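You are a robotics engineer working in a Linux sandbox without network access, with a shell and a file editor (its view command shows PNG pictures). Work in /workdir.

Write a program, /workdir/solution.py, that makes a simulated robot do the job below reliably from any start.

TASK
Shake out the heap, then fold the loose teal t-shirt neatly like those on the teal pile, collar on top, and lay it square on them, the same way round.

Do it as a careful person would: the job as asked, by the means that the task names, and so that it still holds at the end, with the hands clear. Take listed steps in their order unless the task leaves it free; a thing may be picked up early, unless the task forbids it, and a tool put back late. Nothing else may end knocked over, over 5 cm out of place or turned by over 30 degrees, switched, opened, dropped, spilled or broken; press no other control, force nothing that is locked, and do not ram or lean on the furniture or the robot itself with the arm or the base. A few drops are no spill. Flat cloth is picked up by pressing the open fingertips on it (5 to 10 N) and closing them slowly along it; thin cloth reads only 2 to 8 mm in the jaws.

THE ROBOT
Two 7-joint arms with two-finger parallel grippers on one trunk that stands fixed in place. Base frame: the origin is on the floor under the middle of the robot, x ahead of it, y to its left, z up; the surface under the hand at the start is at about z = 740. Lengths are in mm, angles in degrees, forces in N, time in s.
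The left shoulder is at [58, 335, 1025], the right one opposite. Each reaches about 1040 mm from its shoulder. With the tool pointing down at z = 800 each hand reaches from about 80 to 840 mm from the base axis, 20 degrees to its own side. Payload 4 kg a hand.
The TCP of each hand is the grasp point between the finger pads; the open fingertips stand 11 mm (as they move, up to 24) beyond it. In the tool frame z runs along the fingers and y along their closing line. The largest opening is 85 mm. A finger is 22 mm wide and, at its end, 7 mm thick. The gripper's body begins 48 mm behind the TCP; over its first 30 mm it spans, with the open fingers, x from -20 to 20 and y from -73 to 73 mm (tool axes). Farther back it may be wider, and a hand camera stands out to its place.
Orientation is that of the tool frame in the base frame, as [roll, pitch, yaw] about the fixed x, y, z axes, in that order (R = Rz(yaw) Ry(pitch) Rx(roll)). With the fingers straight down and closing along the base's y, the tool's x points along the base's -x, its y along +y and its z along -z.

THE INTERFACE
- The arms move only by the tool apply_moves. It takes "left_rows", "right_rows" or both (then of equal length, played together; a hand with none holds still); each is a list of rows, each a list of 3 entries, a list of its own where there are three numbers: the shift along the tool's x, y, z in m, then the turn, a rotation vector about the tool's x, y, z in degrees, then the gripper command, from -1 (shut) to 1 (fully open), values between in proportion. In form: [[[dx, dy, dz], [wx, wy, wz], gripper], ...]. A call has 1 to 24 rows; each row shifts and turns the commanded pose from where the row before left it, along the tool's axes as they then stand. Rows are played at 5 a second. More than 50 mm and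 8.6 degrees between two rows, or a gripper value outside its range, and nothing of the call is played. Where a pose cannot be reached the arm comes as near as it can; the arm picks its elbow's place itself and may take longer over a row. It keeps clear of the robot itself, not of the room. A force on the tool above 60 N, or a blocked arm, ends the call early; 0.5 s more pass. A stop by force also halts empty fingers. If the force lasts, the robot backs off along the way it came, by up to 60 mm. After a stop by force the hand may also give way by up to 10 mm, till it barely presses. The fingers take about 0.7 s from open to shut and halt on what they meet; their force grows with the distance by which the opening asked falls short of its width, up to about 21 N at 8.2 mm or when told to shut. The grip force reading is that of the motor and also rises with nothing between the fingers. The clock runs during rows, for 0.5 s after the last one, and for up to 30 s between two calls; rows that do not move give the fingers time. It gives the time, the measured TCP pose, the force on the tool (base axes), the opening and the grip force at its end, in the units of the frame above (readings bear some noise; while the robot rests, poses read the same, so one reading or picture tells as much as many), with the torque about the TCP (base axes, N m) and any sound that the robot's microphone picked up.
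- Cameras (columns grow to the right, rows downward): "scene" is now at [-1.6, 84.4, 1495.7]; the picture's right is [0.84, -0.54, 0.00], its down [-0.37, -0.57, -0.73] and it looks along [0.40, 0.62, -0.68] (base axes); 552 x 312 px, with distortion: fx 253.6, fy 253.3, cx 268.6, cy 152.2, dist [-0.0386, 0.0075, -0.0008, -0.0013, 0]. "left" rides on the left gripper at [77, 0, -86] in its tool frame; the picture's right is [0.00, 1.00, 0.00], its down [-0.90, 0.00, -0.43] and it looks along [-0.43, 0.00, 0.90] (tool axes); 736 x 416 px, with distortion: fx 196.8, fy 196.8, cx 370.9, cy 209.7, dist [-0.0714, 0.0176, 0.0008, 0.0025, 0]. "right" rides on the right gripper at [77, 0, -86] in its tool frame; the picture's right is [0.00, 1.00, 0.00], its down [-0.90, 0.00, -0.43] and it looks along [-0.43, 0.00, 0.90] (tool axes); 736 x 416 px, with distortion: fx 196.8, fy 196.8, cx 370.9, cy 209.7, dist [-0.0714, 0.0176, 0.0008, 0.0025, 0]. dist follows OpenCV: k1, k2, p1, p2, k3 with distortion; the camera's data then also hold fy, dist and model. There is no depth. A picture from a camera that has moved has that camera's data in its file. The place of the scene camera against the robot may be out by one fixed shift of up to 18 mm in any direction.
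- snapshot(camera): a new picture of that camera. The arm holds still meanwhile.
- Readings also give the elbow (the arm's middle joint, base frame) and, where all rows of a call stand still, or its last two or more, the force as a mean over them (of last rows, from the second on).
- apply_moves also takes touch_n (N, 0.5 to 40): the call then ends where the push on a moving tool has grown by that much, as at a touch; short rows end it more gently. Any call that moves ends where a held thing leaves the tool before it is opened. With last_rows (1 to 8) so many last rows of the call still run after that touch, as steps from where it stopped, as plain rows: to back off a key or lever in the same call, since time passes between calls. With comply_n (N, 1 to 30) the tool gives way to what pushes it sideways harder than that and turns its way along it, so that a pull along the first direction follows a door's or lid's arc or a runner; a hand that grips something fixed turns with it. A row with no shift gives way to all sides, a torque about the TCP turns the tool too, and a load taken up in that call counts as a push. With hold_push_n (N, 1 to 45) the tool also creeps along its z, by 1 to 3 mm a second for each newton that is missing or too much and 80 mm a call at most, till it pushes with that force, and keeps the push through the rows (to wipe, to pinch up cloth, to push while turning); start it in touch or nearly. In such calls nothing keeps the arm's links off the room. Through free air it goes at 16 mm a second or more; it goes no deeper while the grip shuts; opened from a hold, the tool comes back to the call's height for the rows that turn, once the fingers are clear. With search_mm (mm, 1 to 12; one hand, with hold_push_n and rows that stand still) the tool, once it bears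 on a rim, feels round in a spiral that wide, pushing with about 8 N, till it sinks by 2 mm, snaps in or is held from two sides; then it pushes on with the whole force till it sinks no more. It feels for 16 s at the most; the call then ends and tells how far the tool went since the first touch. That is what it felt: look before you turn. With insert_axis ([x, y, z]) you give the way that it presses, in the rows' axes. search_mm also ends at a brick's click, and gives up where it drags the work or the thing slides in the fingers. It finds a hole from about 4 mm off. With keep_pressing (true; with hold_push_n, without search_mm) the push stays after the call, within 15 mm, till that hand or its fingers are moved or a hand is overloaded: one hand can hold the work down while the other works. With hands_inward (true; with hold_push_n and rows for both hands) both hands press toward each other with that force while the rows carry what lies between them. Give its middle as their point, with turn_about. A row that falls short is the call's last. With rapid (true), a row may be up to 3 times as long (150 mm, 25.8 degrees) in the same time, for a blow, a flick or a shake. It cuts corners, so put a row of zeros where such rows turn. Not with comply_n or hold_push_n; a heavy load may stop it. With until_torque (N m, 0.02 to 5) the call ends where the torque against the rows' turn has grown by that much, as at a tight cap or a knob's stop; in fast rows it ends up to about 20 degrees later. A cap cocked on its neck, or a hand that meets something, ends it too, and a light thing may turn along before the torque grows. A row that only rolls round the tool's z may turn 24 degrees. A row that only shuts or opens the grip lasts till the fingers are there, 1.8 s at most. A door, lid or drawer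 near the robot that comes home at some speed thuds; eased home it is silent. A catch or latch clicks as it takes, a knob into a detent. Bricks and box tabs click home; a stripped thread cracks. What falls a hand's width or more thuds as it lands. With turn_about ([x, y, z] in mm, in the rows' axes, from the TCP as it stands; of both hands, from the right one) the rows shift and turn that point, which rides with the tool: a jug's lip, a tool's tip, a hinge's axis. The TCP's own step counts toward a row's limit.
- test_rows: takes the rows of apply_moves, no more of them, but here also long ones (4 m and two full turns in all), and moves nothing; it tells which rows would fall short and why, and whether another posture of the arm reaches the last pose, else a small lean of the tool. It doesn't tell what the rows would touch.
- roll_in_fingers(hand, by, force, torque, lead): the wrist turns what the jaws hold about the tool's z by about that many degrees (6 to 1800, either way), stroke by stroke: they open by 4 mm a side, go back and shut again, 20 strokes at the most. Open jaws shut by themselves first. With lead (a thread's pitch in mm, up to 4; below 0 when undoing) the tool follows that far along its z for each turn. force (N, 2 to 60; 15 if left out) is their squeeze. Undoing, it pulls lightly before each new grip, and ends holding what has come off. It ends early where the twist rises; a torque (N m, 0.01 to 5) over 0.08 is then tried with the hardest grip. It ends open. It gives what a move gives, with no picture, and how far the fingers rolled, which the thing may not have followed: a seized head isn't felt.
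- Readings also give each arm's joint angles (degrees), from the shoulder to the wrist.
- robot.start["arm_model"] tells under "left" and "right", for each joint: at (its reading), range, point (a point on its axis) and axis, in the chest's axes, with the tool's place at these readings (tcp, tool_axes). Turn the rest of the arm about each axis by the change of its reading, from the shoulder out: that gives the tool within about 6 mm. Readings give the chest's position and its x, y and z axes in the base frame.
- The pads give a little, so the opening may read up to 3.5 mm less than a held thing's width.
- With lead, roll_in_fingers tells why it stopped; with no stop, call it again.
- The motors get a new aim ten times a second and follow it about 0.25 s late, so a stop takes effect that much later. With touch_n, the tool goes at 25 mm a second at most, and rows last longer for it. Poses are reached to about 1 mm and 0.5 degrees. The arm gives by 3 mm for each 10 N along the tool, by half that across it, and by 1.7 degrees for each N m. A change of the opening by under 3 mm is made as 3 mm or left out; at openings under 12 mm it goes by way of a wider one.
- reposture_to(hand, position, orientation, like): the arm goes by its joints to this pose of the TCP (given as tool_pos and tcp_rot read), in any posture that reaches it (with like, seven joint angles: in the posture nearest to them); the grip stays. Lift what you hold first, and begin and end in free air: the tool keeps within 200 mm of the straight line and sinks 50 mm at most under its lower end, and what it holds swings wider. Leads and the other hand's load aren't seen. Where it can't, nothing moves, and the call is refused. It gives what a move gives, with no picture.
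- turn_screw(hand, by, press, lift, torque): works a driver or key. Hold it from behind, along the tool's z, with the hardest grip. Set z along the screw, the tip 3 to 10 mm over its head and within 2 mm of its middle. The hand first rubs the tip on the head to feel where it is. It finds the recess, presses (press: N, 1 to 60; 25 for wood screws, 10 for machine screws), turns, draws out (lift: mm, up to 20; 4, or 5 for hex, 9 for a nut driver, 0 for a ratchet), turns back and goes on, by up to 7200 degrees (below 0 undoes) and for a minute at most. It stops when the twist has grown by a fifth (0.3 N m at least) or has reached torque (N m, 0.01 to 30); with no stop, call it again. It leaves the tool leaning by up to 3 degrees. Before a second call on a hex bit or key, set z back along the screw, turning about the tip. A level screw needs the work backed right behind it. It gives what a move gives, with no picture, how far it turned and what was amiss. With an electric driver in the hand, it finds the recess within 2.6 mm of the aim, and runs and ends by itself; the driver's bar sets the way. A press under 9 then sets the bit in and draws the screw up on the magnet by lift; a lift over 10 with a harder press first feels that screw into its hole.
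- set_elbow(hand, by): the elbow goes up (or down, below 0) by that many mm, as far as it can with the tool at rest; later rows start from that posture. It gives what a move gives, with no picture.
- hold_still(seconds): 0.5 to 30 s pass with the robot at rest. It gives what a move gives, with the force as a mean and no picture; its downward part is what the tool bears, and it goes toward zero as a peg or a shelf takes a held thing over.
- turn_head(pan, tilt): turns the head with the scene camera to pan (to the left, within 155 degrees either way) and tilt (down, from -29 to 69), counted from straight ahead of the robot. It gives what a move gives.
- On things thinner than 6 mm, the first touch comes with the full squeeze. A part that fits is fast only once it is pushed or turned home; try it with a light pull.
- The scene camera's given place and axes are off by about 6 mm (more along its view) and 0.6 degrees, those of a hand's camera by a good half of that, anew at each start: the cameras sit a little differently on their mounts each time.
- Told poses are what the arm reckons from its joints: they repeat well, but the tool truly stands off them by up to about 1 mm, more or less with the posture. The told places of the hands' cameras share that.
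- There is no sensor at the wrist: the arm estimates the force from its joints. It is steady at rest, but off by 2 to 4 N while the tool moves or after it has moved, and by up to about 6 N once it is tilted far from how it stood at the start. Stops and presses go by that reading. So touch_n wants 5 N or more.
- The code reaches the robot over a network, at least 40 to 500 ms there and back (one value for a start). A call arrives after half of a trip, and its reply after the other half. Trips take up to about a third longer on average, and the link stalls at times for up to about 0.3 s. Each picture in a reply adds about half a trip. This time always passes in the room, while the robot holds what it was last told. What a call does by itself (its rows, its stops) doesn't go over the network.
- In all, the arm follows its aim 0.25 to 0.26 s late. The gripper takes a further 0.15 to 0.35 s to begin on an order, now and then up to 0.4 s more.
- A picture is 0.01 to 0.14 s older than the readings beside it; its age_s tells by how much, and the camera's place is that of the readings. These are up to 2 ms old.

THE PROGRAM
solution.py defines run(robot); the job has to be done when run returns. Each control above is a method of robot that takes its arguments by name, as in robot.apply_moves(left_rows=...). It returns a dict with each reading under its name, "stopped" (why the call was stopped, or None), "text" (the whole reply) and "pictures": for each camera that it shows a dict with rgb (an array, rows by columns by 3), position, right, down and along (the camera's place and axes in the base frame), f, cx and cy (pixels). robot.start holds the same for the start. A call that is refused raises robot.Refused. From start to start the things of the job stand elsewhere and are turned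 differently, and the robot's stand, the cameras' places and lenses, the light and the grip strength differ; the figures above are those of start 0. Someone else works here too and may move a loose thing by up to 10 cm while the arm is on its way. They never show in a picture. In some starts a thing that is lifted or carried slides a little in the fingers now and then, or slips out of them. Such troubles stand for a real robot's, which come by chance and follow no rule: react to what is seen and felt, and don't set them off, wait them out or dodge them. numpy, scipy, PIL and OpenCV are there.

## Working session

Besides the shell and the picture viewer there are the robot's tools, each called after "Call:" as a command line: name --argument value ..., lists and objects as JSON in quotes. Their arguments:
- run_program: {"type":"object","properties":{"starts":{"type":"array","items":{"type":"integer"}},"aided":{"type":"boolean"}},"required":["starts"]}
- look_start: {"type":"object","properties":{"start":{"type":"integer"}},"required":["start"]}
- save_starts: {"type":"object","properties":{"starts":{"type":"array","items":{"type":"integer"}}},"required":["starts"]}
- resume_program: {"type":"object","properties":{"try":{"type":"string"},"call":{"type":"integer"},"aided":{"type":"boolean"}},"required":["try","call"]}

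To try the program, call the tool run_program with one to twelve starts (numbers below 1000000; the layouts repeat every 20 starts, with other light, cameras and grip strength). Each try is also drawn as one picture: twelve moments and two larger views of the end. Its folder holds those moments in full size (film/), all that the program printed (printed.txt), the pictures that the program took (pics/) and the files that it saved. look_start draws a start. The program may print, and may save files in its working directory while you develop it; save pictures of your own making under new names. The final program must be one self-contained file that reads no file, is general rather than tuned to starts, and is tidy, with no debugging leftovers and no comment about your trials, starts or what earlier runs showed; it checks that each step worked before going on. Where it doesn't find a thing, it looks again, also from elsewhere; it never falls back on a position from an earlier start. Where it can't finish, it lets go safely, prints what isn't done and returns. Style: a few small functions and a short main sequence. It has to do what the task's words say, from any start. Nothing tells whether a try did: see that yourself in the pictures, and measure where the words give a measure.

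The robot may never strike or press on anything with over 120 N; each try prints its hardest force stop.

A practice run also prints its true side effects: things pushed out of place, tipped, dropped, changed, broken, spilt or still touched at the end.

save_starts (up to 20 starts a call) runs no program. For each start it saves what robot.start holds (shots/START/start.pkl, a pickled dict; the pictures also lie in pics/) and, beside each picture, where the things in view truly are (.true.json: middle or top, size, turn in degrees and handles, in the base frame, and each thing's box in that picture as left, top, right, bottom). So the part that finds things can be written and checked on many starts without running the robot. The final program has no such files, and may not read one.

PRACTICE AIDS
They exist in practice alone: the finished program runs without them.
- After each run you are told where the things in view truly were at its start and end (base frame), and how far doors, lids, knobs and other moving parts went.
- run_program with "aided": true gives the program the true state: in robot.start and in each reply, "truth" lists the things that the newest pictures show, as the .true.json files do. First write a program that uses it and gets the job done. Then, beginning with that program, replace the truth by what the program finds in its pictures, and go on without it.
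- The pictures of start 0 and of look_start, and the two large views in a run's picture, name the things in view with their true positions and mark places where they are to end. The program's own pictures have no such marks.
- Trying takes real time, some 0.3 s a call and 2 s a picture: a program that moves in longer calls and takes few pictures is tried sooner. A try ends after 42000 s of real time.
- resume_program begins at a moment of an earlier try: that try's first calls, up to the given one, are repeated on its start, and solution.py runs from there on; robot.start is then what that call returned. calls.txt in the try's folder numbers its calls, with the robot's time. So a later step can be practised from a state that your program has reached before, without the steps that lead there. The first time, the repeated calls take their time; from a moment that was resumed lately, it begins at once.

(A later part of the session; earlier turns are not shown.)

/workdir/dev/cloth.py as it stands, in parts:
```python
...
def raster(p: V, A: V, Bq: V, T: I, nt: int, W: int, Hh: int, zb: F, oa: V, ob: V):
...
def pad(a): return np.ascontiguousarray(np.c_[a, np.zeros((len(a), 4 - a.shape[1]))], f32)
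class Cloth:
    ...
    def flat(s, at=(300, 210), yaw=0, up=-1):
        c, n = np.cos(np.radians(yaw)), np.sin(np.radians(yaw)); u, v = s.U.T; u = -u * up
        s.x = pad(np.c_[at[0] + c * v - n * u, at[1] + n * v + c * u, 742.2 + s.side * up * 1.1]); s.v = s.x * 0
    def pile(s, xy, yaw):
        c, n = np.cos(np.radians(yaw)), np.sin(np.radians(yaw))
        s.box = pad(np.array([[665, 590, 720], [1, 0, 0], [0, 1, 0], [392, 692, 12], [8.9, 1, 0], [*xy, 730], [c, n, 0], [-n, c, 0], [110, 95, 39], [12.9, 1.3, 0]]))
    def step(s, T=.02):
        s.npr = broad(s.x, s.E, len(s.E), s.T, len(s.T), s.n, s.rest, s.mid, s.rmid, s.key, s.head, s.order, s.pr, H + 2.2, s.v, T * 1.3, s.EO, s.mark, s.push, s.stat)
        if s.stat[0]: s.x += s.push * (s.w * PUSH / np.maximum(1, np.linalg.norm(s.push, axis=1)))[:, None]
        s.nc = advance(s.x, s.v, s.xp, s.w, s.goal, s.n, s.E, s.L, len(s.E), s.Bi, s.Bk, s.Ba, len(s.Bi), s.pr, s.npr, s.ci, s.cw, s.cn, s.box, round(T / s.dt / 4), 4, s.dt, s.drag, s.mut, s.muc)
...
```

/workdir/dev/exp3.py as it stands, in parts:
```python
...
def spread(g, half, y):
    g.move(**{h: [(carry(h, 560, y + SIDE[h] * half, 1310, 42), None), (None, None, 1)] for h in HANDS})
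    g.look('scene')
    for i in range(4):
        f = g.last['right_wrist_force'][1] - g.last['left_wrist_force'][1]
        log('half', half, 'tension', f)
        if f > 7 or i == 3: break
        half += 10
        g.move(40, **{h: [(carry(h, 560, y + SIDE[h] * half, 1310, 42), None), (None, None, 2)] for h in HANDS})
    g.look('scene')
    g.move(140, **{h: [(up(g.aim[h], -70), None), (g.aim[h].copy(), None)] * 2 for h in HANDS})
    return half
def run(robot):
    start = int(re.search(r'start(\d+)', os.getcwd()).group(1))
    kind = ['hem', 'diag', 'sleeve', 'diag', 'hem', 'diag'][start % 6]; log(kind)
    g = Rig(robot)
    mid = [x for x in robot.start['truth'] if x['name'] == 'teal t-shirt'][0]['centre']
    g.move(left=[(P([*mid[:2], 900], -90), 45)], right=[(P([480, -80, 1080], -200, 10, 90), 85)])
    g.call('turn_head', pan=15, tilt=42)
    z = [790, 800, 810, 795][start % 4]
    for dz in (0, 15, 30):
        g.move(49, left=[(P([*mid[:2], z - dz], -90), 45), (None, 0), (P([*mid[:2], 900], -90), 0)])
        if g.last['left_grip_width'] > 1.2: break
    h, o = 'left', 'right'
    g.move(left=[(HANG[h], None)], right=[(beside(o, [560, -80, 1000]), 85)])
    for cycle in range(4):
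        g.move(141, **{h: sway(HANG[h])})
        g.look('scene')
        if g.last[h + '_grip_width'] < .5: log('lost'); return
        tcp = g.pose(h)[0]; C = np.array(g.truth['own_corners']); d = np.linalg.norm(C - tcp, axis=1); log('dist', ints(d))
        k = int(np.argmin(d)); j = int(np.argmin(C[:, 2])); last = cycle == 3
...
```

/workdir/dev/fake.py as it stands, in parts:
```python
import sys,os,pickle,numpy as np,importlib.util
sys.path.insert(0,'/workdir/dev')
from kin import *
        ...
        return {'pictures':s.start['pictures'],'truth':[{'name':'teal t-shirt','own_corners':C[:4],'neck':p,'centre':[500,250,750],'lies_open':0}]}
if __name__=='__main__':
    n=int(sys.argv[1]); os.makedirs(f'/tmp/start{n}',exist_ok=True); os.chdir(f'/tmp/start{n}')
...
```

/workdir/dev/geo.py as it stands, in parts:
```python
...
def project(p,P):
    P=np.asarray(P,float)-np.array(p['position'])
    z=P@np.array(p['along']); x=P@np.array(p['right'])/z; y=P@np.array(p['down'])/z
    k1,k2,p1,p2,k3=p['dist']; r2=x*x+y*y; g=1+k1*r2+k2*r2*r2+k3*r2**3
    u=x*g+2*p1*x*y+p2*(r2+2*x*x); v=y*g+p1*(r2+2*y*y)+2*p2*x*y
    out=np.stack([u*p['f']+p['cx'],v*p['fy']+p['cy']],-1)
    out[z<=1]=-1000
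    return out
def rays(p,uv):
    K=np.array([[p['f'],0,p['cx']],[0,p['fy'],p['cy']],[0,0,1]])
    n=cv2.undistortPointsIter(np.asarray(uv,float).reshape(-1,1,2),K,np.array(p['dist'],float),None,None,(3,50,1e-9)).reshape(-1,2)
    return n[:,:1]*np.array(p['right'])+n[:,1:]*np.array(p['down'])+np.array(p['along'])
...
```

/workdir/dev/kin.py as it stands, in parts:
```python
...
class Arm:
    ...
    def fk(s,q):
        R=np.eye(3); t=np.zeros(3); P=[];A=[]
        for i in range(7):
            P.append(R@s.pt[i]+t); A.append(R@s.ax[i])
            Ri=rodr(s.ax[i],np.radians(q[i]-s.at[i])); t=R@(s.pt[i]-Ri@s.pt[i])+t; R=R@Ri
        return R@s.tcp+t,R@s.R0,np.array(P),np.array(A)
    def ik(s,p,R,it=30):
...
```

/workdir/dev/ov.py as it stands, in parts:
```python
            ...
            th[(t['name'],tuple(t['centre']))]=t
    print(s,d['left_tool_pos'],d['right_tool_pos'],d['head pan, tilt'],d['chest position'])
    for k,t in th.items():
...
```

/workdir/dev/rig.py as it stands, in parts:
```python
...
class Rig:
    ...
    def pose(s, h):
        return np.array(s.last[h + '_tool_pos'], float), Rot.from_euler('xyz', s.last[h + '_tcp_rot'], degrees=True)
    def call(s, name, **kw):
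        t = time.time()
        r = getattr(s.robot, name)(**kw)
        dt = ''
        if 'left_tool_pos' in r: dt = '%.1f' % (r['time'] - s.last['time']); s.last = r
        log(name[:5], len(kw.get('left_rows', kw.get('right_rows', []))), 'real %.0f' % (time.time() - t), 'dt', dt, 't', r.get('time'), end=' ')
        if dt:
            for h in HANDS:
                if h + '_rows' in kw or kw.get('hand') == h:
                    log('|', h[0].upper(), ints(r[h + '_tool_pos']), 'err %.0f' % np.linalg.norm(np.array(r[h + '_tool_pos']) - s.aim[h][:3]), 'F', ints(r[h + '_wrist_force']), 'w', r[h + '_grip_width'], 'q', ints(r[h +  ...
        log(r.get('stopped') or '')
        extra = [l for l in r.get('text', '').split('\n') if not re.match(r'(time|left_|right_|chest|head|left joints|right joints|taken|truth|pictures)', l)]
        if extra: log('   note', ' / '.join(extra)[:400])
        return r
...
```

View /tmp/a.jpg

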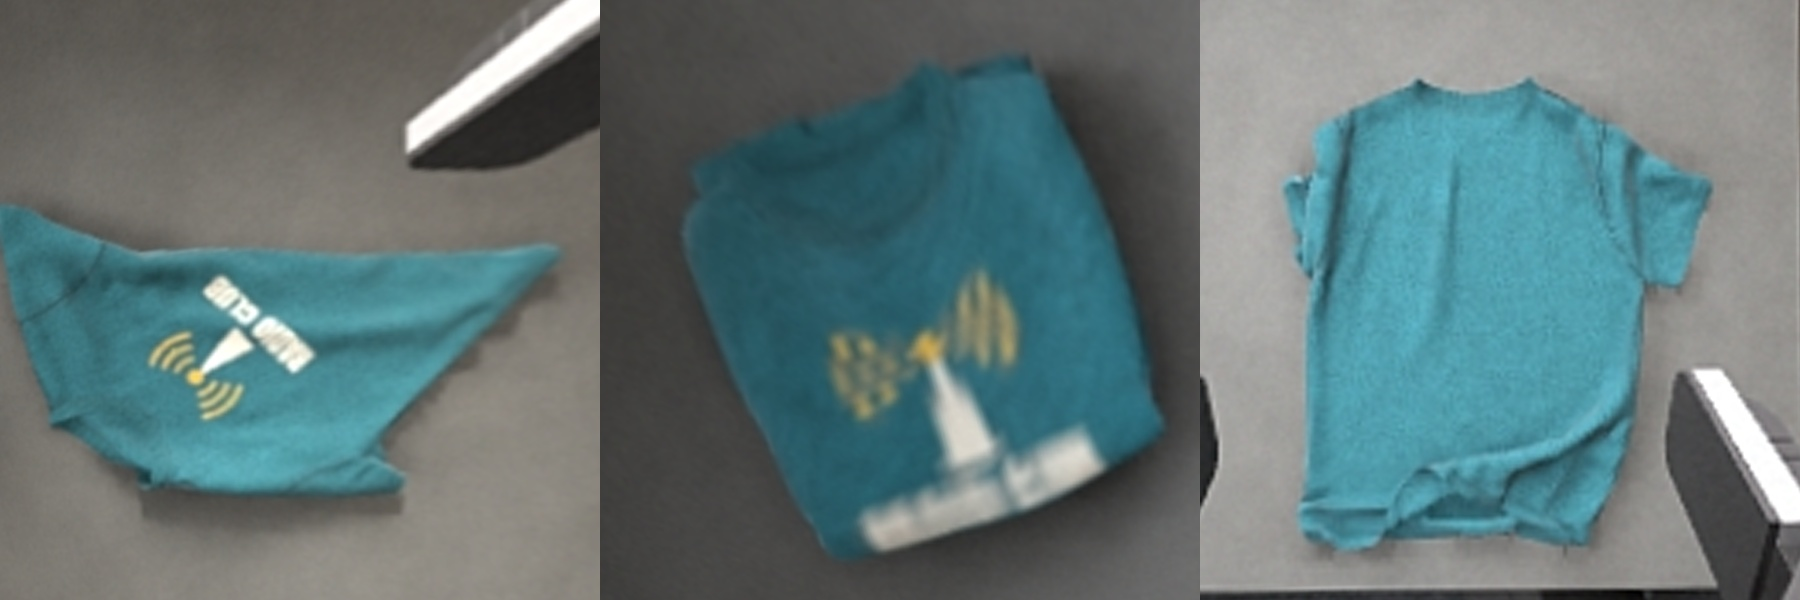

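```bash
cd /workdir
cat > dev/sim.py <<'E'
"""Local stand-in robot with my own cloth. usage: sim.py prog.py START [out]"""
import sys, os, pickle, json, time, importlib.util
os.environ.setdefault('ZF', '5000'); os.environ.setdefault('OMP_NUM_THREADS', '1'); os.environ.setdefault('OPENBLAS_NUM_THREADS', '1')
sys.path.insert(0, '/workdir/dev')
import numpy as np, cv2
from kin import Arm, Rot
from cloth import Cloth, raster, pad, f32, LAYERS
import geo
cv2.setNumThreads(1)
HANDS = ('left', 'right')
def tip(w): return 24 - 57.15 * (1 - np.sqrt(1 - ((w / 2 - 5) / 57.15) ** 2))
TEX = np.zeros((500, 500, 3), np.uint8); TEX[:] = (45, 120, 130); PLAIN = TEX.copy()
cv2.rectangle(TEX, (185, 232), (315, 258), (225, 222, 210), -1); cv2.fillPoly(TEX, [np.array([(235, 264), (265, 264), (250, 318)])], (225, 222, 210))
for r in (6, 20, 33, 46):
    for a in (0, 180): cv2.ellipse(TEX, (250, 325), (r, r), a, -40, 40, (215, 175, 60), 5)
FING = np.zeros((416, 736), np.uint8)
for pts in ([(291, 239), (304, 243), (303, 272), (284, 305), (320, 416), (125, 416), (195, 298), (255, 283)], [(437, 240), (449, 240), (485, 283), (545, 298), (618, 416), (420, 416), (455, 305), (437, 270)], [(300, 345), (440, 345), (440, 416), (300, 416)]): cv2.fillPoly(FING, [np.array(pts)], 1)
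def segdist(a, b, c, d):
    t = np.linspace(0, 1, 9)[:, None]; return np.linalg.norm((a + (b - a) * t)[:, None] - (c + (d - c) * t)[None], axis=2).min()
class Refused(Exception): pass
def view(c, p, pile=None, noise=None):
    Hh, W = p['size']; zb = np.full(Hh * W, 1e9, f32); oa = np.zeros((Hh * W, 4), f32); ob = oa.copy()
    def draw(x, T, uv, face):
        n = np.cross(x[T[:, 1]] - x[T[:, 0]], x[T[:, 2]] - x[T[:, 0]]); N = np.zeros_like(x)
        for k in range(3): np.add.at(N, T[:, k], n * face[:, None])
        N /= np.linalg.norm(N, axis=1)[:, None] + 1e-9; z = (x - p['position']) @ p['along']
        q = geo.project(p, x); z[np.linalg.norm(x - p['position'], axis=1) > 3.5 * z] = 0
        front = np.einsum('ij,ij->i', n, p['position'] - x[T[:, 0]]) > 0
        for printed in (0, 1):
            t = np.ascontiguousarray(T[(front & (face > 0)) == printed]); raster(pad(np.c_[q, z]), pad(np.c_[uv, np.full(len(x), printed)]), pad(N), t, len(t), W, Hh, zb, oa, ob)
    g = np.stack(np.meshgrid(np.arange(0, W, 4.), np.arange(0, Hh, 4.)), -1); r = geo.rays(p, g.reshape(-1, 2)).reshape(*g.shape[:2], 3).astype(f32)
    mx, my = np.meshgrid(np.arange(W, dtype=f32) / 4, np.arange(Hh, dtype=f32) / 4); r = cv2.remap(r, mx, my, 1, borderMode=1)
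    t = (740 - p['position'][2]) / np.minimum(r[..., 2], -1e-3); X = p['position'] + r * t[..., None]
    tab = (X[..., 0] > 265) & (X[..., 0] < 1065) & (X[..., 1] > -110) & (X[..., 1] < 1290)
    im = np.where(tab[..., None], [122, 118, 112], [50, 48, 50]).astype(f32)
    draw(c.x[:, :3].astype(float), c.T, c.U, c.face)
    if pile is not None:
        (x0, y0), yaw = pile; a = np.array([np.cos(np.radians(yaw)), np.sin(np.radians(yaw))]); l = np.array([a[1], -a[0]])
        us, vs = np.r_[-107, np.linspace(-103, 103, 8), 107], np.r_[-122, np.linspace(-118, 118, 8), 122]; u, v = [k.ravel() for k in np.meshgrid(us, vs)]
        x = np.c_[[x0, y0] + u[:, None] * l + v[:, None] * a, np.where((abs(u) > 105) | (abs(v) > 120), 740, 779.)]; i = np.array([j * 10 + k for j in range(9) for k in range(9)])
        T = np.vstack([np.c_[i, i + 1, i + 11], np.c_[i, i + 11, i + 10]]); draw(x, T, np.c_[u, v + 352], np.ones(len(T), int))
    hit = (zb < 1e8); A = oa[hit]; iu, iv = np.clip(A[:, 0] + 250, 0, 499).astype(int), np.clip(A[:, 1], 0, 499).astype(int)
    col = np.where(A[:, 2:3] > .5, TEX[iv, iu], PLAIN[iv, iu]) * (.62 + .45 * np.abs(ob[hit, :3] @ [.45, .3, .84]))[:, None]
    im.reshape(-1, 3)[hit] = col
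    d = np.minimum(zb.reshape(Hh, W), t); im *= np.clip(1 + (cv2.GaussianBlur(np.minimum(d, 2000).astype(f32), (0, 0), 2.5) - np.minimum(d, 2000)) * .05, .6, 1)[..., None]
    if noise is not None: im = cv2.GaussianBlur(im, (0, 0), .7) + noise.randn(Hh, W, 3) * 2.5
    return np.clip(im, 0, 255).astype(np.uint8)
def cam(pos, at, size=(300, 400), f=330, up=(0, 0, 1)):
    a = np.subtract(at, pos) * 1.; a /= np.linalg.norm(a); r = np.cross(a, up); r /= np.linalg.norm(r)
    return dict(position=np.array(pos, float), along=a, right=r, down=np.cross(a, r), f=f, fy=f, cx=size[1] / 2, cy=size[0] / 2, dist=np.zeros(5), size=size)
class Sim:
    Refused = Refused
    def __init__(s, n, heap=True, **kw):
        s.rs = np.random.RandomState(n); s.start = pickle.load(open(f'/workdir/shots/{n % 20}/start.pkl', 'rb')); s.n = n
        th = json.load(open(f'/workdir/shots/{n % 20}/pics/000_scene.true.json'))['things'] + json.load(open(f'/workdir/shots/{n % 20}/pics/000_left.true.json'))['things']
        top = max([t for t in th if t['name'].startswith('folded')], key=lambda t: t['centre'][2]); s.pile = top['centre'][:2], top['yaw'] + 90
        s.c = c = Cloth(**kw); c.pile(*s.pile); s.t = 0; s.calls = 0; s.awake = 0; s.film = []; s.warned = {}; s.quiet = 0; s.filmdt = float(os.environ.get('FILM', 0)); s.lastfilm = 0
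        s.arm = {h: Arm(h, s.start[h + '_joint angles']) for h in HANDS}; s.w = {h: 85. for h in HANDS}; s.held = {h: None for h in HANDS}; s.F = {h: np.zeros(3) for h in HANDS}
        s.pose = {h: s.arm[h].fk(s.arm[h].q)[:2] for h in HANDS}; s.head = s.start['head pan, tilt']; s.pics = s.start['pictures']
        s.err = {k: (s.rs.randn(3) * m, Rot.from_rotvec(s.rs.randn(3) * a, degrees=True)) for k, m, a in (('left', 2, .2), ('right', 2, .2), ('scene', 8, .35))}
        if heap: s.heap([t for t in th if t['name'] == 'teal t-shirt'][0]['centre'])
        s.start['pictures'] = {k: s.picture(k) for k in s.pics}
    def heap(s, at):
        c = s.c; f = f'/tmp/heap{LAYERS}_{s.n}.npy'
        if os.path.exists(f): c.x[:] = np.load(f); return
        rs = np.random.RandomState(s.n); c.flat((300, 200), 0, rs.choice([-1, 1])); i = np.where(np.linalg.norm(c.U - c.U[rs.randint(c.n)], axis=1) < 18)[0]; c.w[i] = 0
        for to, n in [((*at[:2], 1350), 80)] + [((at[0] + rs.randn() * 35, at[1] + rs.randn() * 35, z), 22) for z in (1250, 1150, 1050, 950, 870, 810)]:
            a = c.x[i].copy(); d = np.r_[to, 0] - a.mean(0)
            for k in range(n): c.goal[i] = a + d * (k + 1) / n; c.step()
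        c.w[:] = 1
        for k in range(40): c.step()
        c.x[:, :2] += np.array(at[:2]) - c.x[:, :2].mean(0); c.v[:] = 0; np.save(f, c.x)
    def warn(s, kind, *a):
        if s.t - s.warned.get(kind, -9) > 6: print('  !!', kind, 't %.0f call %d' % (s.t, s.calls), *a)
        s.warned[kind] = s.t
    def grip(s, h, w):
        c = s.c; p, R = s.pose[h]; g = s.held[h]
        if g is None and w < s.w[h] and w < 62:
            w0 = s.w[h]; q = (c.x[:, :3] - p) @ R; i = np.where((abs(q[:, 0]) < 13) & (abs(q[:, 1]) < w0 / 2 + 5) & (q[:, 2] < tip(w0) + 4) & (q[:, 2] > -45) & (c.w > 0))[0]
            if len(i): s.held[h] = g = dict(i=i, q=q[i], w0=w0, ridge=abs(R[2, 2]) > .8, shut=False); c.w[i] = 0
        if g is not None:
            g['shut'] |= w < 3
            if w > s.w[h] and w > 12: c.w[g['i']] = 1; s.held[h] = None; s.quiet = 0
            else:
                q = g['q'].copy(); k = min(w / g['w0'], 1); y = q[:, 1].copy(); depth = np.maximum(tip(g['w0']) - q[:, 2], 0)
                if g['ridge']:
                    q[:, 1] = y * k + np.clip(y / 6, -1, 1) * (1 - k) * (1.2 + np.minimum(depth, 25) * .6); q[:, 2] += tip(w) - tip(g['w0']) - np.maximum(g['w0'] / 2 - abs(y), 0) * np.sqrt(1 - k * k) * .9
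                else: m = y.mean(); q[:, 1] = m * k + (y - m) * (.6 + .4 * k)
                x = p + q @ R.T; x[:, 2] = np.maximum(x[:, 2], 741); c.goal[g['i'], :3] = x
        s.w[h] = w
    def run(s, T, to={}, ws={}):
        n = max(1, round(T / .02)); a = dict(s.pose); w0 = dict(s.w); c = s.c; rv = {h: Rot.from_matrix(to[h][1] @ a[h][1].T).as_rotvec() for h in to}
        for k in range(n):
            f = (k + 1) / n
            for h in to: s.pose[h] = a[h][0] + (to[h][0] - a[h][0]) * f, Rot.from_rotvec(rv[h] * f).as_matrix() @ a[h][1]
            for h in HANDS: s.grip(h, w0[h] + (ws.get(h, w0[h]) - w0[h]) * f)
            if any(s.held.values()): s.quiet = 0
            if s.quiet < 35:
                c.step(); s.awake += .02; s.quiet += 1 if np.percentile(np.abs(c.v).max(1), 99) < 25 else .3
                if s.filmdt and s.t > s.lastfilm + s.filmdt: s.lastfilm = s.t; s.shot(True)
            s.t += .02
    def shot(s, side=False):
        p = cam((1250, -150, 1300), (520, 400, 880), f=380) if side else cam((620, 380, 2200), (620, 380, 740), (230, 400), 460, (1, 0, 0))
        im = view(s.c, p, s.pile); cv2.putText(im, '%.0f' % s.t, (3, 14), 0, .5, (255, 255, 0))
        if side:
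            for q, R in s.pose.values():
                a, b = geo.project(p, np.array([q + R[:, 2] * 20, q - R[:, 2] * 120])).astype(int); cv2.line(im, tuple(map(int, a)), tuple(map(int, b)), (255, 255, 255), 2)
        s.film.append(im)
    def low(s, h, p, R, w): return min((p + R @ [x, y, z])[2] for x in (-11, 11) for y, z in ((w / 2 + 7, tip(w)), (-w / 2 - 7, tip(w)), (65, -50), (-65, -50)))
    def check(s):
        L = {}
        for h, a in s.arm.items():
            p, R, P, _ = a.fk(a.q); L[h] = [(P[1], P[3], 48), (P[3], P[5], 48), (P[5], p - R[:, 2] * 75, 46), (p - R[:, 2] * 60, p + R[:, 2] * 15, 25), (p + R @ [30, 0, -90], p + R @ [77, 0, -86], 25)]
            for u, v, r in L[h][1:]:
                for x in (u, v):
                    if x[0] > 740 - r and x[1] < -235 + r: s.warn('shelf', h, x.round())
                    if np.hypot(x[0] + 20, x[1]) < 150 + r and x[2] < 1600: s.warn('trunk', h, x.round())
                    if r > 25 and x[2] < 745 + r and x[0] > 265 - r: s.warn('table', h, x.round())
            if abs(a.q[5]) < 12 or a.q[1] < 3: s.warn('singular' + h, a.q.round())
        d = min(segdist(a, b, c, e) - r - q for a, b, r in L['left'] for c, e, q in L['right'])
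        if d < 15: s.warn('arms', round(d), s.pose['left'][0].round(), s.pose['right'][0].round())
    def read(s, stopped=None):
        s.calls += 1; r = {'time': round(s.t, 1), 'stopped': stopped, 'text': '', 'pictures': {}}
        for h, a in s.arm.items():
            p, R = s.pose[h]; g = s.held[h]; w = s.w[h]
            if g is not None: w = max(w, min(1.2 + len(g['i']) * .5 / LAYERS, 14))
            r.update({h + '_tool_pos': p.round(1).tolist(), h + '_tcp_rot': Rot.from_matrix(R).as_euler('xyz', degrees=True).round(1).tolist(), h + '_wrist_force': (s.F[h] + s.rs.randn(3)).tolist(), h + '_grip_width': round(w, 1), h + '_joint angles': a.q.round(1).tolist()})
        return r
    def apply_moves(s, rapid=False, hold_push_n=None, touch_n=None, keep_pressing=False, **kw):
        rows = {h: kw.pop(h + '_rows') for h in HANDS if h + '_rows' in kw}; assert not kw, kw; n = len(next(iter(rows.values()))); k = 3 if rapid else 1
        if not 1 <= n <= 24 or any(len(v) != n for v in rows.values()) or (rapid and hold_push_n): raise Refused('rows')
        for v in rows.values():
            for d, w, g in v:
                json.dumps([d, w, g])
                if np.linalg.norm(d) > .05 * k or np.linalg.norm(w) > 8.6 * k or not -1 <= g <= 1: raise Refused('row %s %s %s' % (d, w, g))
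        aim = {h: s.pose[h] for h in rows}; stopped = None; s.run(.1)
        for j in range(n):
            to = {}; ws = {}; T = .2
            for h in rows:
                d, w, g = rows[h][j]; p, R = aim[h]; p = p + R @ d * 1000; R = R @ Rot.from_rotvec(w, degrees=True).as_matrix(); a = s.arm[h]; q = a.q.copy(); ws[h] = (g + 1) * 42.5
                e = 740.5 - s.low(h, p, R, ws[h]); s.F[h][2] = 0
                if hold_push_n:
                    if j == 0: T = max(T, abs(e) / 16 + .5); p = p + R[:, 2] * e / R[2, 2]; e = 0
                    s.F[h][2] = hold_push_n
                aim[h] = p, R
                if e > 0:
                    p = p + [0, 0, e]; s.F[h][2] = e * 3.3
                    if touch_n and e * 3.3 > touch_n: stopped = 'touch'; s.F[h][2] = touch_n
                    elif e > 9: s.warn('press', h, round(e))
                to[h] = a.ik(p, R); T = max(T, np.abs(a.q - q).max() / 65, abs(ws[h] - s.w[h]) / 120, np.linalg.norm(d) * 40 if touch_n else 0)
                if np.linalg.norm(to[h][0] - p) > 6: s.warn('short' + h, p.round(), np.linalg.norm(to[h][0] - p).round(), a.q.round())
            s.run(T, to, ws); s.check()
            if stopped: break
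        s.run(.6); return s.read(stopped)
    def turn_head(s, pan, tilt): s.head = pan, tilt; s.run(1.5); return s.read()
    def hold_still(s, seconds): s.run(seconds + .2); return s.read()
    def picture(s, k):
        p = dict(s.pics[k]); p['size'] = p['rgb'].shape[:2]
        if k == 'scene':
            f = lambda a, b: Rot.from_euler('ZY', [a, b], degrees=True).as_matrix(); M = f(*s.head) @ f(*s.start['head pan, tilt']).T; o = o0 = np.array([-30, 40, 1470.])
        else:
            M = s.pose[k][1] @ Rot.from_euler('xyz', s.start[k + '_tcp_rot'], degrees=True).as_matrix().T; o0 = np.array(s.start[k + '_tool_pos']); o = s.pose[k][0]
        p['position'] = o + M @ (p['position'] - o0); t = dict(p); t['position'] = p['position'] + s.err[k][0]
        for a in ('right', 'down', 'along'): p[a] = M @ p[a]; t[a] = s.err[k][1].apply(p[a])
        p['rgb'] = view(s.c, t, s.pile, s.rs)
        if k != 'scene': p['rgb'][FING > 0] = 150
        return p
    def snapshot(s, camera):
        s.run(.3); s.calls += 1
        if camera != 'scene' and not s.filmdt: s.shot()
        return {'pictures': {camera: s.picture(camera)}, 'stopped': None, 'text': '', 'truth': s.truth()}
    def truth(s):
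        x = s.c.x[:, :3].astype(float); return [dict(name='teal t-shirt', own_corners=x[s.c.keys[:4]].round().tolist(), neck=x[s.c.keys[4]].round().tolist(), centre=x.mean(0).round().tolist(), lies_open=0)]
    def save(s, path, cols=5):
        F = s.film + [s.film[0] * 0] * (-len(s.film) % cols); cv2.imwrite(path, np.vstack([np.hstack(F[i:i + cols]) for i in range(0, len(F), cols)])[..., ::-1])
def load(path):
    sp = importlib.util.spec_from_file_location('prog', path); m = importlib.util.module_from_spec(sp); sp.loader.exec_module(m); return m
if __name__ == '__main__':
    path = os.path.abspath(sys.argv[1])
    for n in map(int, sys.argv[2:]):
        os.makedirs(f'/tmp/sim/start{n}', exist_ok=True); os.chdir(f'/tmp/sim/start{n}'); t = time.time(); s = Sim(n)
        try: load(path).run(s)
        finally:
            s.shot(bool(s.filmdt)); s.save(f'/tmp/sim/{n}.jpg'); print('== start', n, 'sim %.0f awake %.0f real %.0f' % (s.t, s.awake, time.time() - t), flush=True)
E
cat > dev/t2.py <<'E'
# hold variants, direct cloth manipulation
from sim import *
c=Cloth(bend=float(sys.argv[1])); out=[]
def go(I,to,T):
    a=[c.x[i].copy() for i in I]; n=int(T/.02)
    for k in range(n):
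        for i,b,t in zip(I,a,to): c.goal[i]=b+(np.r_[t,0]-b.mean(0))*(k+1)/n
        c.step()
def pic(): out.append(view(c,cam((560,200,2000),(560,200,740),(380,380),720,(1,0,0))))
for name,yaw,at,A,B in [('hem',0,(300,200),(165,10),(-165,10)),('HS',90,(560,-40),(-165,10),(-232,380)),('shoulder',180,(780,200),(-140,425),(140,425))]:
    c.flat(at,yaw,-1); c.w[:]=1
    I=[np.where(np.linalg.norm(c.U-p,axis=1)<16)[0] for p in (A,B)]; I.sort(key=lambda i:-c.x[i,1].mean())
    for i in I: c.w[i]=0
    L=np.linalg.norm(c.x[I[0]].mean(0)-c.x[I[1]].mean(0))*1.01
    w=lambda x,z,T: go(I,[(x,200+L/2,z),(x,200-L/2,z)],T)
    w(700,1300,2.2); w(700,1230,.3); w(700,1300,.3); w(800,1250,1); w(800,1250,.5)
    out.append(view(c,cam((0,-200,1300),(780,200,1000),(380,380),480)))
    w(350,790,2.4); w(310,750,.4); c.w[:]=1; go([],[],.8); pic()
cv2.imwrite('/tmp/b%s.jpg'%sys.argv[1],np.hstack(out)[...,::-1])
E
cd dev; (python t2.py 14 &  python t2.py 22; wait); python -c "
import cv2,numpy as np; cv2.imwrite('/tmp/a.jpg',np.vstack([cv2.imread('/tmp/b14.jpg'),cv2.imread('/tmp/b22.jpg')]))"
```

```text
(no output)
```

View /tmp/a.jpg

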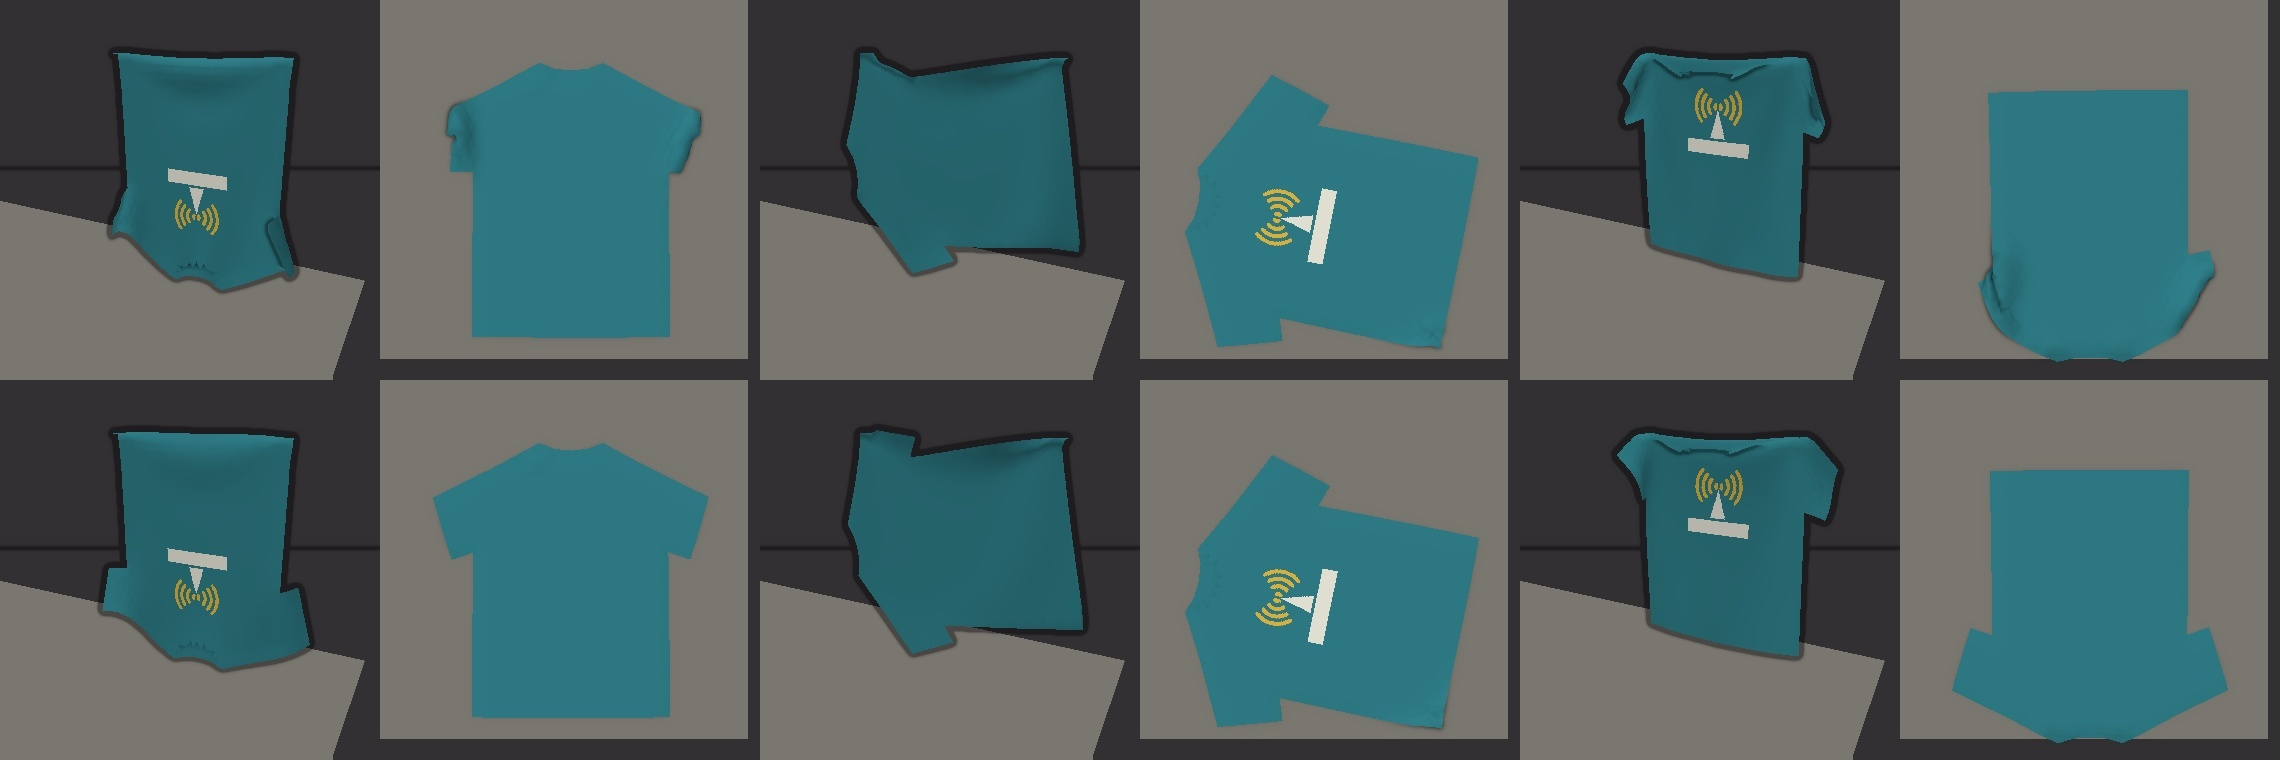

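```bash
cd /workdir; cd dev; cat > t3.py <<'E'
from sim import *
c=Cloth(); out=[]; mode=sys.argv[1]
def go(I,to,T):
    a=[c.x[i].copy() for i in I]; n=int(T/.02)
    for k in range(n):
        for i,b,t in zip(I,a,to): c.goal[i]=b+(np.r_[t,0]-b.mean(0))*(k+1)/n
        c.step()
def pic(at=(560,200),f=720): out.append(view(c,cam((*at,2000),(*at,740),(300,300),f,(1,0,0))))
def grab(p,r=12):
    d=np.linalg.norm(c.x[:,:2]-p,axis=1); i=np.where(d<max(r,d.min()+3))[0]; c.w[i]=0; return i
def fold(pts,to,hmax,z1):
    I=[grab(p) for p in pts]; a=[c.x[i].copy() for i in I]; n=130
    for k in range(1,n+1):
        t=np.pi*k/n
        for i,b,p,q in zip(I,a,pts,to):
            m=b.mean(0)[:3]; d=np.r_[np.subtract(q,p),0]; R=Rot.from_rotvec(np.cross([0,0,1],d)/np.linalg.norm(d)*t*.5)
            c.goal[i,:3]=R.apply(b[:,:3]-m)+m+d*(1-np.cos(t))/2+[0,0,min(hmax,np.linalg.norm(d)*.35)*np.sin(t)+z1*k/n]
        c.step()
    c.w[:]=1; go([],[],.6); pic(); print(c.stat[0],c.x[:,:3].min(0).round(),c.x[:,:3].max(0).round())
W=lambda u,v: np.array([560+u,-40+v])
c.flat((560,-40),90,-1)
for s in (1,-1): fold([W(s*168,8),W(s*234,380)],[W(s*46,8),W(s*-20,380)],70,14)
if mode=='A': fold([W(s*80,458) for s in (1,-1)],[W(s*80,28) for s in (1,-1)],90,22)
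else: fold([W(s*92,10) for s in (1,-1)],[W(s*92,455) for s in (1,-1)],90,22)
np.save('/tmp/packet%s.npy'%mode,c.x); x0=c.x.copy(); sg=1 if mode=='A' else -1
ye=c.x[:,1].max() if mode=='A' else c.x[:,1].min()
for p,d in [((560,ye-sg*12),(0,sg)),((560+95,ye-sg*12),(.68,.73*sg)),((560+95,ye-sg*122),(1,0))]:
    c.x[:]=x0; c.v[:]=0; i=grab(p,17); p=np.array(p); d=np.array(d); c.pile((480,1850),0)
    a=c.x[i].copy(); m=a.mean(0)[:3]
    def way(r0,r1,A,B,T):
        n=int(T/.02)
        for k in range(1,n+1):
            f=k/n; R=Rot.from_rotvec(np.cross(np.r_[d,0],[0,0,1])*np.radians(r0+(r1-r0)*f)); c.goal[i,:3]=R.apply(a[:,:3]-m)+np.array(A)+(np.array(B)-A)*f; c.step()
    way(0,60,m,[*(p-d*200),1100],1.5); way(60,60,[*(p-d*200),1100],[*(p-d*200),1100],.7)
    q=p-d*200; out.append(view(c,cam((*(q-d*600),1100),(*q,960),(300,300),500)))
    way(60,0,[*q,1100],[*(q+d*340),770],2.2); c.w[:]=1; go([],[],.7); pic(c.x[:,:2].mean(0),1100)
cv2.imwrite('/tmp/b%s.jpg'%mode,np.hstack([np.vstack(out[i:i+1]) for i in range(9)])[...,::-1])
E
(python t3.py A &  python t3.py B; wait); python -c "
import cv2,numpy as np; cv2.imwrite('/tmp/a.jpg',cv2.resize(np.vstack([cv2.imread('/tmp/bA.jpg'),cv2.imread('/tmp/bB.jpg')]),None,fx=.75,fy=.75))"
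```

```text
0 [317. -41. 741.] [664. 439. 766.]
0 [455. -41. 741.] [664. 436. 767.]
0 [385. -49. 741.] [680. 205. 784.]
0 [317. -41. 741.] [664. 439. 766.]
0 [455. -41. 741.] [664. 436. 767.]
8 [439. 201. 741.] [677. 445. 785.]
```

View /tmp/a.jpg

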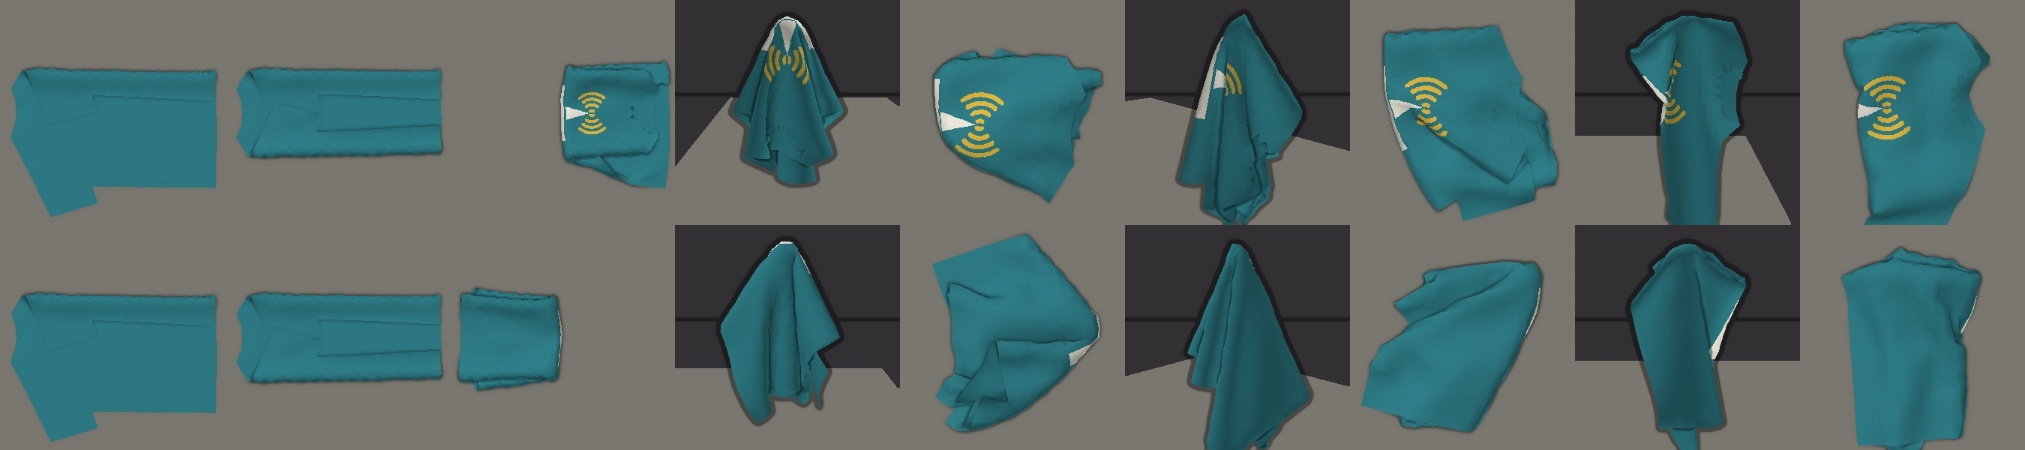

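```bash
cd /workdir; cd dev; cat > tl.py <<'E'
from sim import *
c=Cloth(); out=[]
def go(I,to,T):
    a=[c.x[i].copy() for i in I]; n=int(T/.02)
    for k in range(n):
        for i,b,t in zip(I,a,to): c.goal[i]=b+(np.r_[t,0]-b.mean(0))*(k+1)/n
        c.step()
def pic(at=None,f=1100,pile=None): at=c.x[:,:2].mean(0) if at is None else at; out.append(view(c,cam((*at,2000),(*at,740),(300,300),f,(1,0,0)),pile))
def side(d,pile=None): m=c.x[:,:3].mean(0).astype(float); out.append(view(c,cam(m+d,m,(300,300),480),pile))
def grab(p,r=12):
    d=np.linalg.norm(c.x[:,:2]-p,axis=1); i=np.where(d<max(r,d.min()+3))[0]; c.w[i]=0; return i
def fold(pts,to,hmax,z1,turn=.5,r=12):
    I=[grab(p,r) for p in pts]; a=[c.x[i].copy() for i in I]; n=130
    for k in range(1,n+1):
        t=np.pi*k/n
        for i,b,p,q in zip(I,a,pts,to):
            m=b.mean(0)[:3]; d=np.r_[np.subtract(q,p),0]; R=Rot.from_rotvec(np.cross([0,0,1],d)/np.linalg.norm(d)*min(t*1.5,np.pi)*turn)
            c.goal[i,:3]=R.apply(b[:,:3]-m)+m+d*(1-np.cos(t))/2+[0,0,min(hmax,np.linalg.norm(d)*.35)*np.sin(t)+z1*k/n]
        c.step()
        if k==n*6//10 and hmax!=70: side([450,-250,250])
    c.w[:]=1; go([],[],.6); print(c.stat[0],c.x[:,:3].min(0).round(),c.x[:,:3].max(0).round())
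W=lambda u,v: np.array([560+u,-40+v])
def strip():
    if os.path.exists('/tmp/strip.npy'): c.x[:]=np.load('/tmp/strip.npy'); c.v[:]=0; return
    c.flat((560,-40),90,-1)
    for s in (1,-1): fold([W(s*168,8),W(s*234,380)],[W(s*46,8),W(s*-20,380)],70,14)
    np.save('/tmp/strip.npy',c.x)
def save(n): cv2.imwrite('/tmp/b%s.jpg'%n,np.hstack(out)[...,::-1])
E
cat > t4.py <<'E'
from tl import *
m=sys.argv[1]
for k,(u,v,h) in enumerate([(80,458,35),(92,435,35),(92,435,170)] if m=='A' else [(92,10,35),(80,10,60),(80,10,170)]):
    strip(); fold([W(s*u,v) for s in (1,-1)],[W(s*u,(486 if m=='A' else 470)-v) for s in (1,-1)],h,22,.6,15); pic(); np.save(f'/tmp/packet{m}{k}.npy',c.x)
save(m)
E
cat > cat.sh <<'E'
python -c "
import cv2,numpy as np,sys; L=[cv2.imread('/tmp/b%s.jpg'%k) for k in sys.argv[1:]]; w=max(l.shape[1] for l in L); im=np.vstack([np.pad(l,((0,0),(0,w-l.shape[1]),(0,0))) for l in L]); k=min(1,1800/w); cv2.imwrite('/tmp/a.jpg',cv2.resize(im,None,fx=k,fy=k,interpolation=3))" "$@"
E
python -c "
from tl import *; strip()"; (python t4.py A &  python t4.py B; wait); sh cat.sh A B
```

```text
0 [317. -41. 741.] [665. 439. 766.]
0 [454. -41. 741.] [665. 436. 766.]
0 [385. -52. 741.] [696. 198. 785.]
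4 [392. -53. 741.] [689. 188. 786.]
12 [444. -49. 741.] [664. 191. 786.]
2 [431. 203. 741.] [679. 442. 785.]
2 [428. 204. 741.] [679. 444. 784.]
2 [440. 210. 741.] [671. 449. 786.]
```

View /tmp/a.jpg

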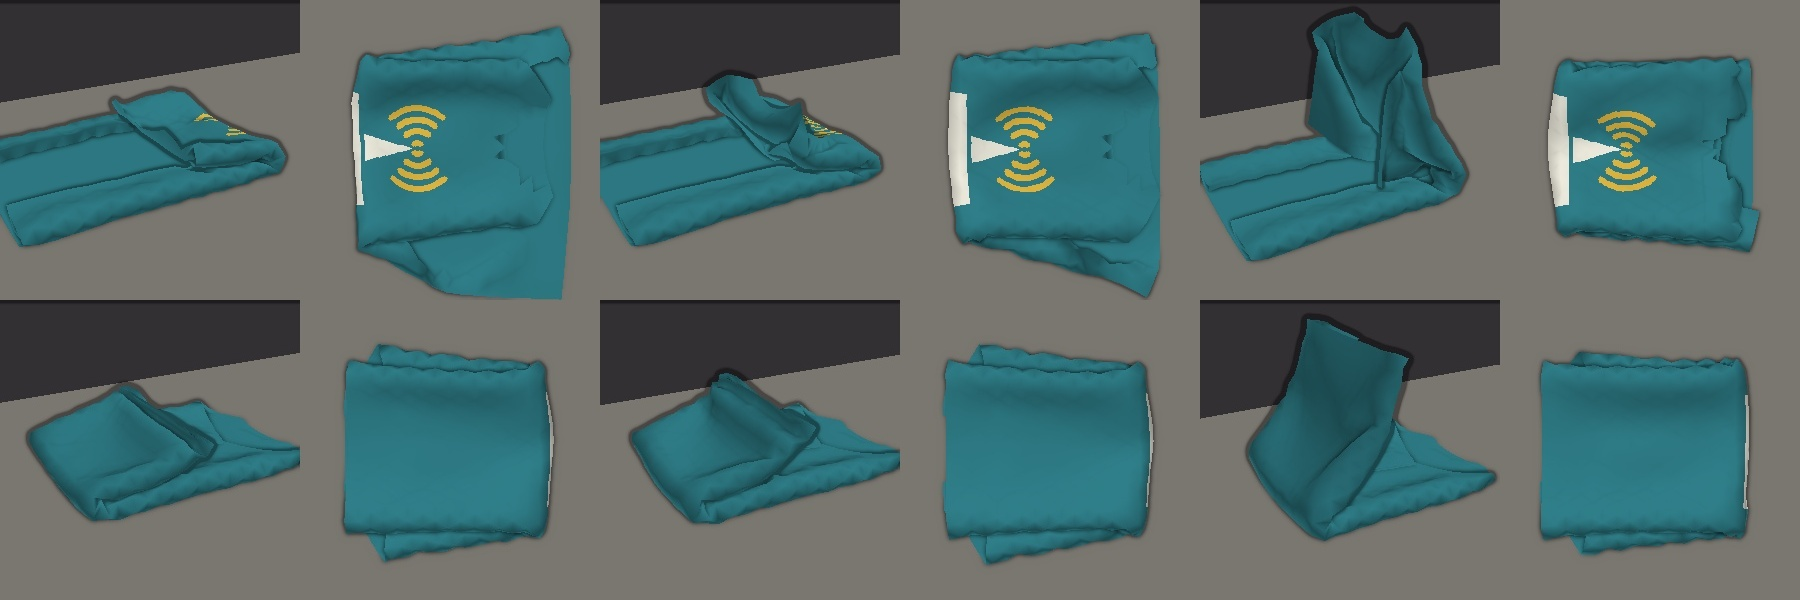

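```bash
cd /workdir/dev; cat > t5.py <<'E'
from tl import *
m=sys.argv[1]; x0=np.load('/tmp/packetA2.npy'); ce=np.array([555,70.])
cases={'0':[((648,172),830),((648,172),880)],'1':[((650,70),830),((555,178),830)]}[m]
for p,z in cases:
    c.x[:]=x0; c.v[:]=0; p=np.array(p,float); d=(p-ce)/np.linalg.norm(p-ce); i=grab(p,17); D=370
    pile=(ce+d*D,-90); c.pile(*pile); a=c.x[i].copy(); m0=a.mean(0)[:3]
    def way(r0,r1,A,B,T):
        n=int(T/.02)
        for k in range(1,n+1):
            f=k/n; R=Rot.from_rotvec(np.cross(np.r_[d,0],[0,0,1])*np.radians(r0+(r1-r0)*f)); c.goal[i,:3]=R.apply(a[:,:3]-m0)+np.array(A)+(np.array(B)-A)*f; c.step()
    P=lambda s,z:[*(p+d*s),z]
    way(0,30,m0,P(60,z),.8); way(30,30,P(60,z),P(190,z),1); side([-d[1]*450+d[0]*200,d[0]*450+d[1]*200,250],pile)
    way(30,30,P(190,z),P(280,z),.7); side([-d[1]*450+d[0]*200,d[0]*450+d[1]*200,250],pile)
    way(30,0,P(280,z),P(D,795),1); c.w[:]=1; go([],[],.7); pic(pile[0],1100,pile)
save(m)
E
(python t5.py 0 &  python t5.py 1; wait); sh cat.sh 0 1
```

```text
(no output)
```

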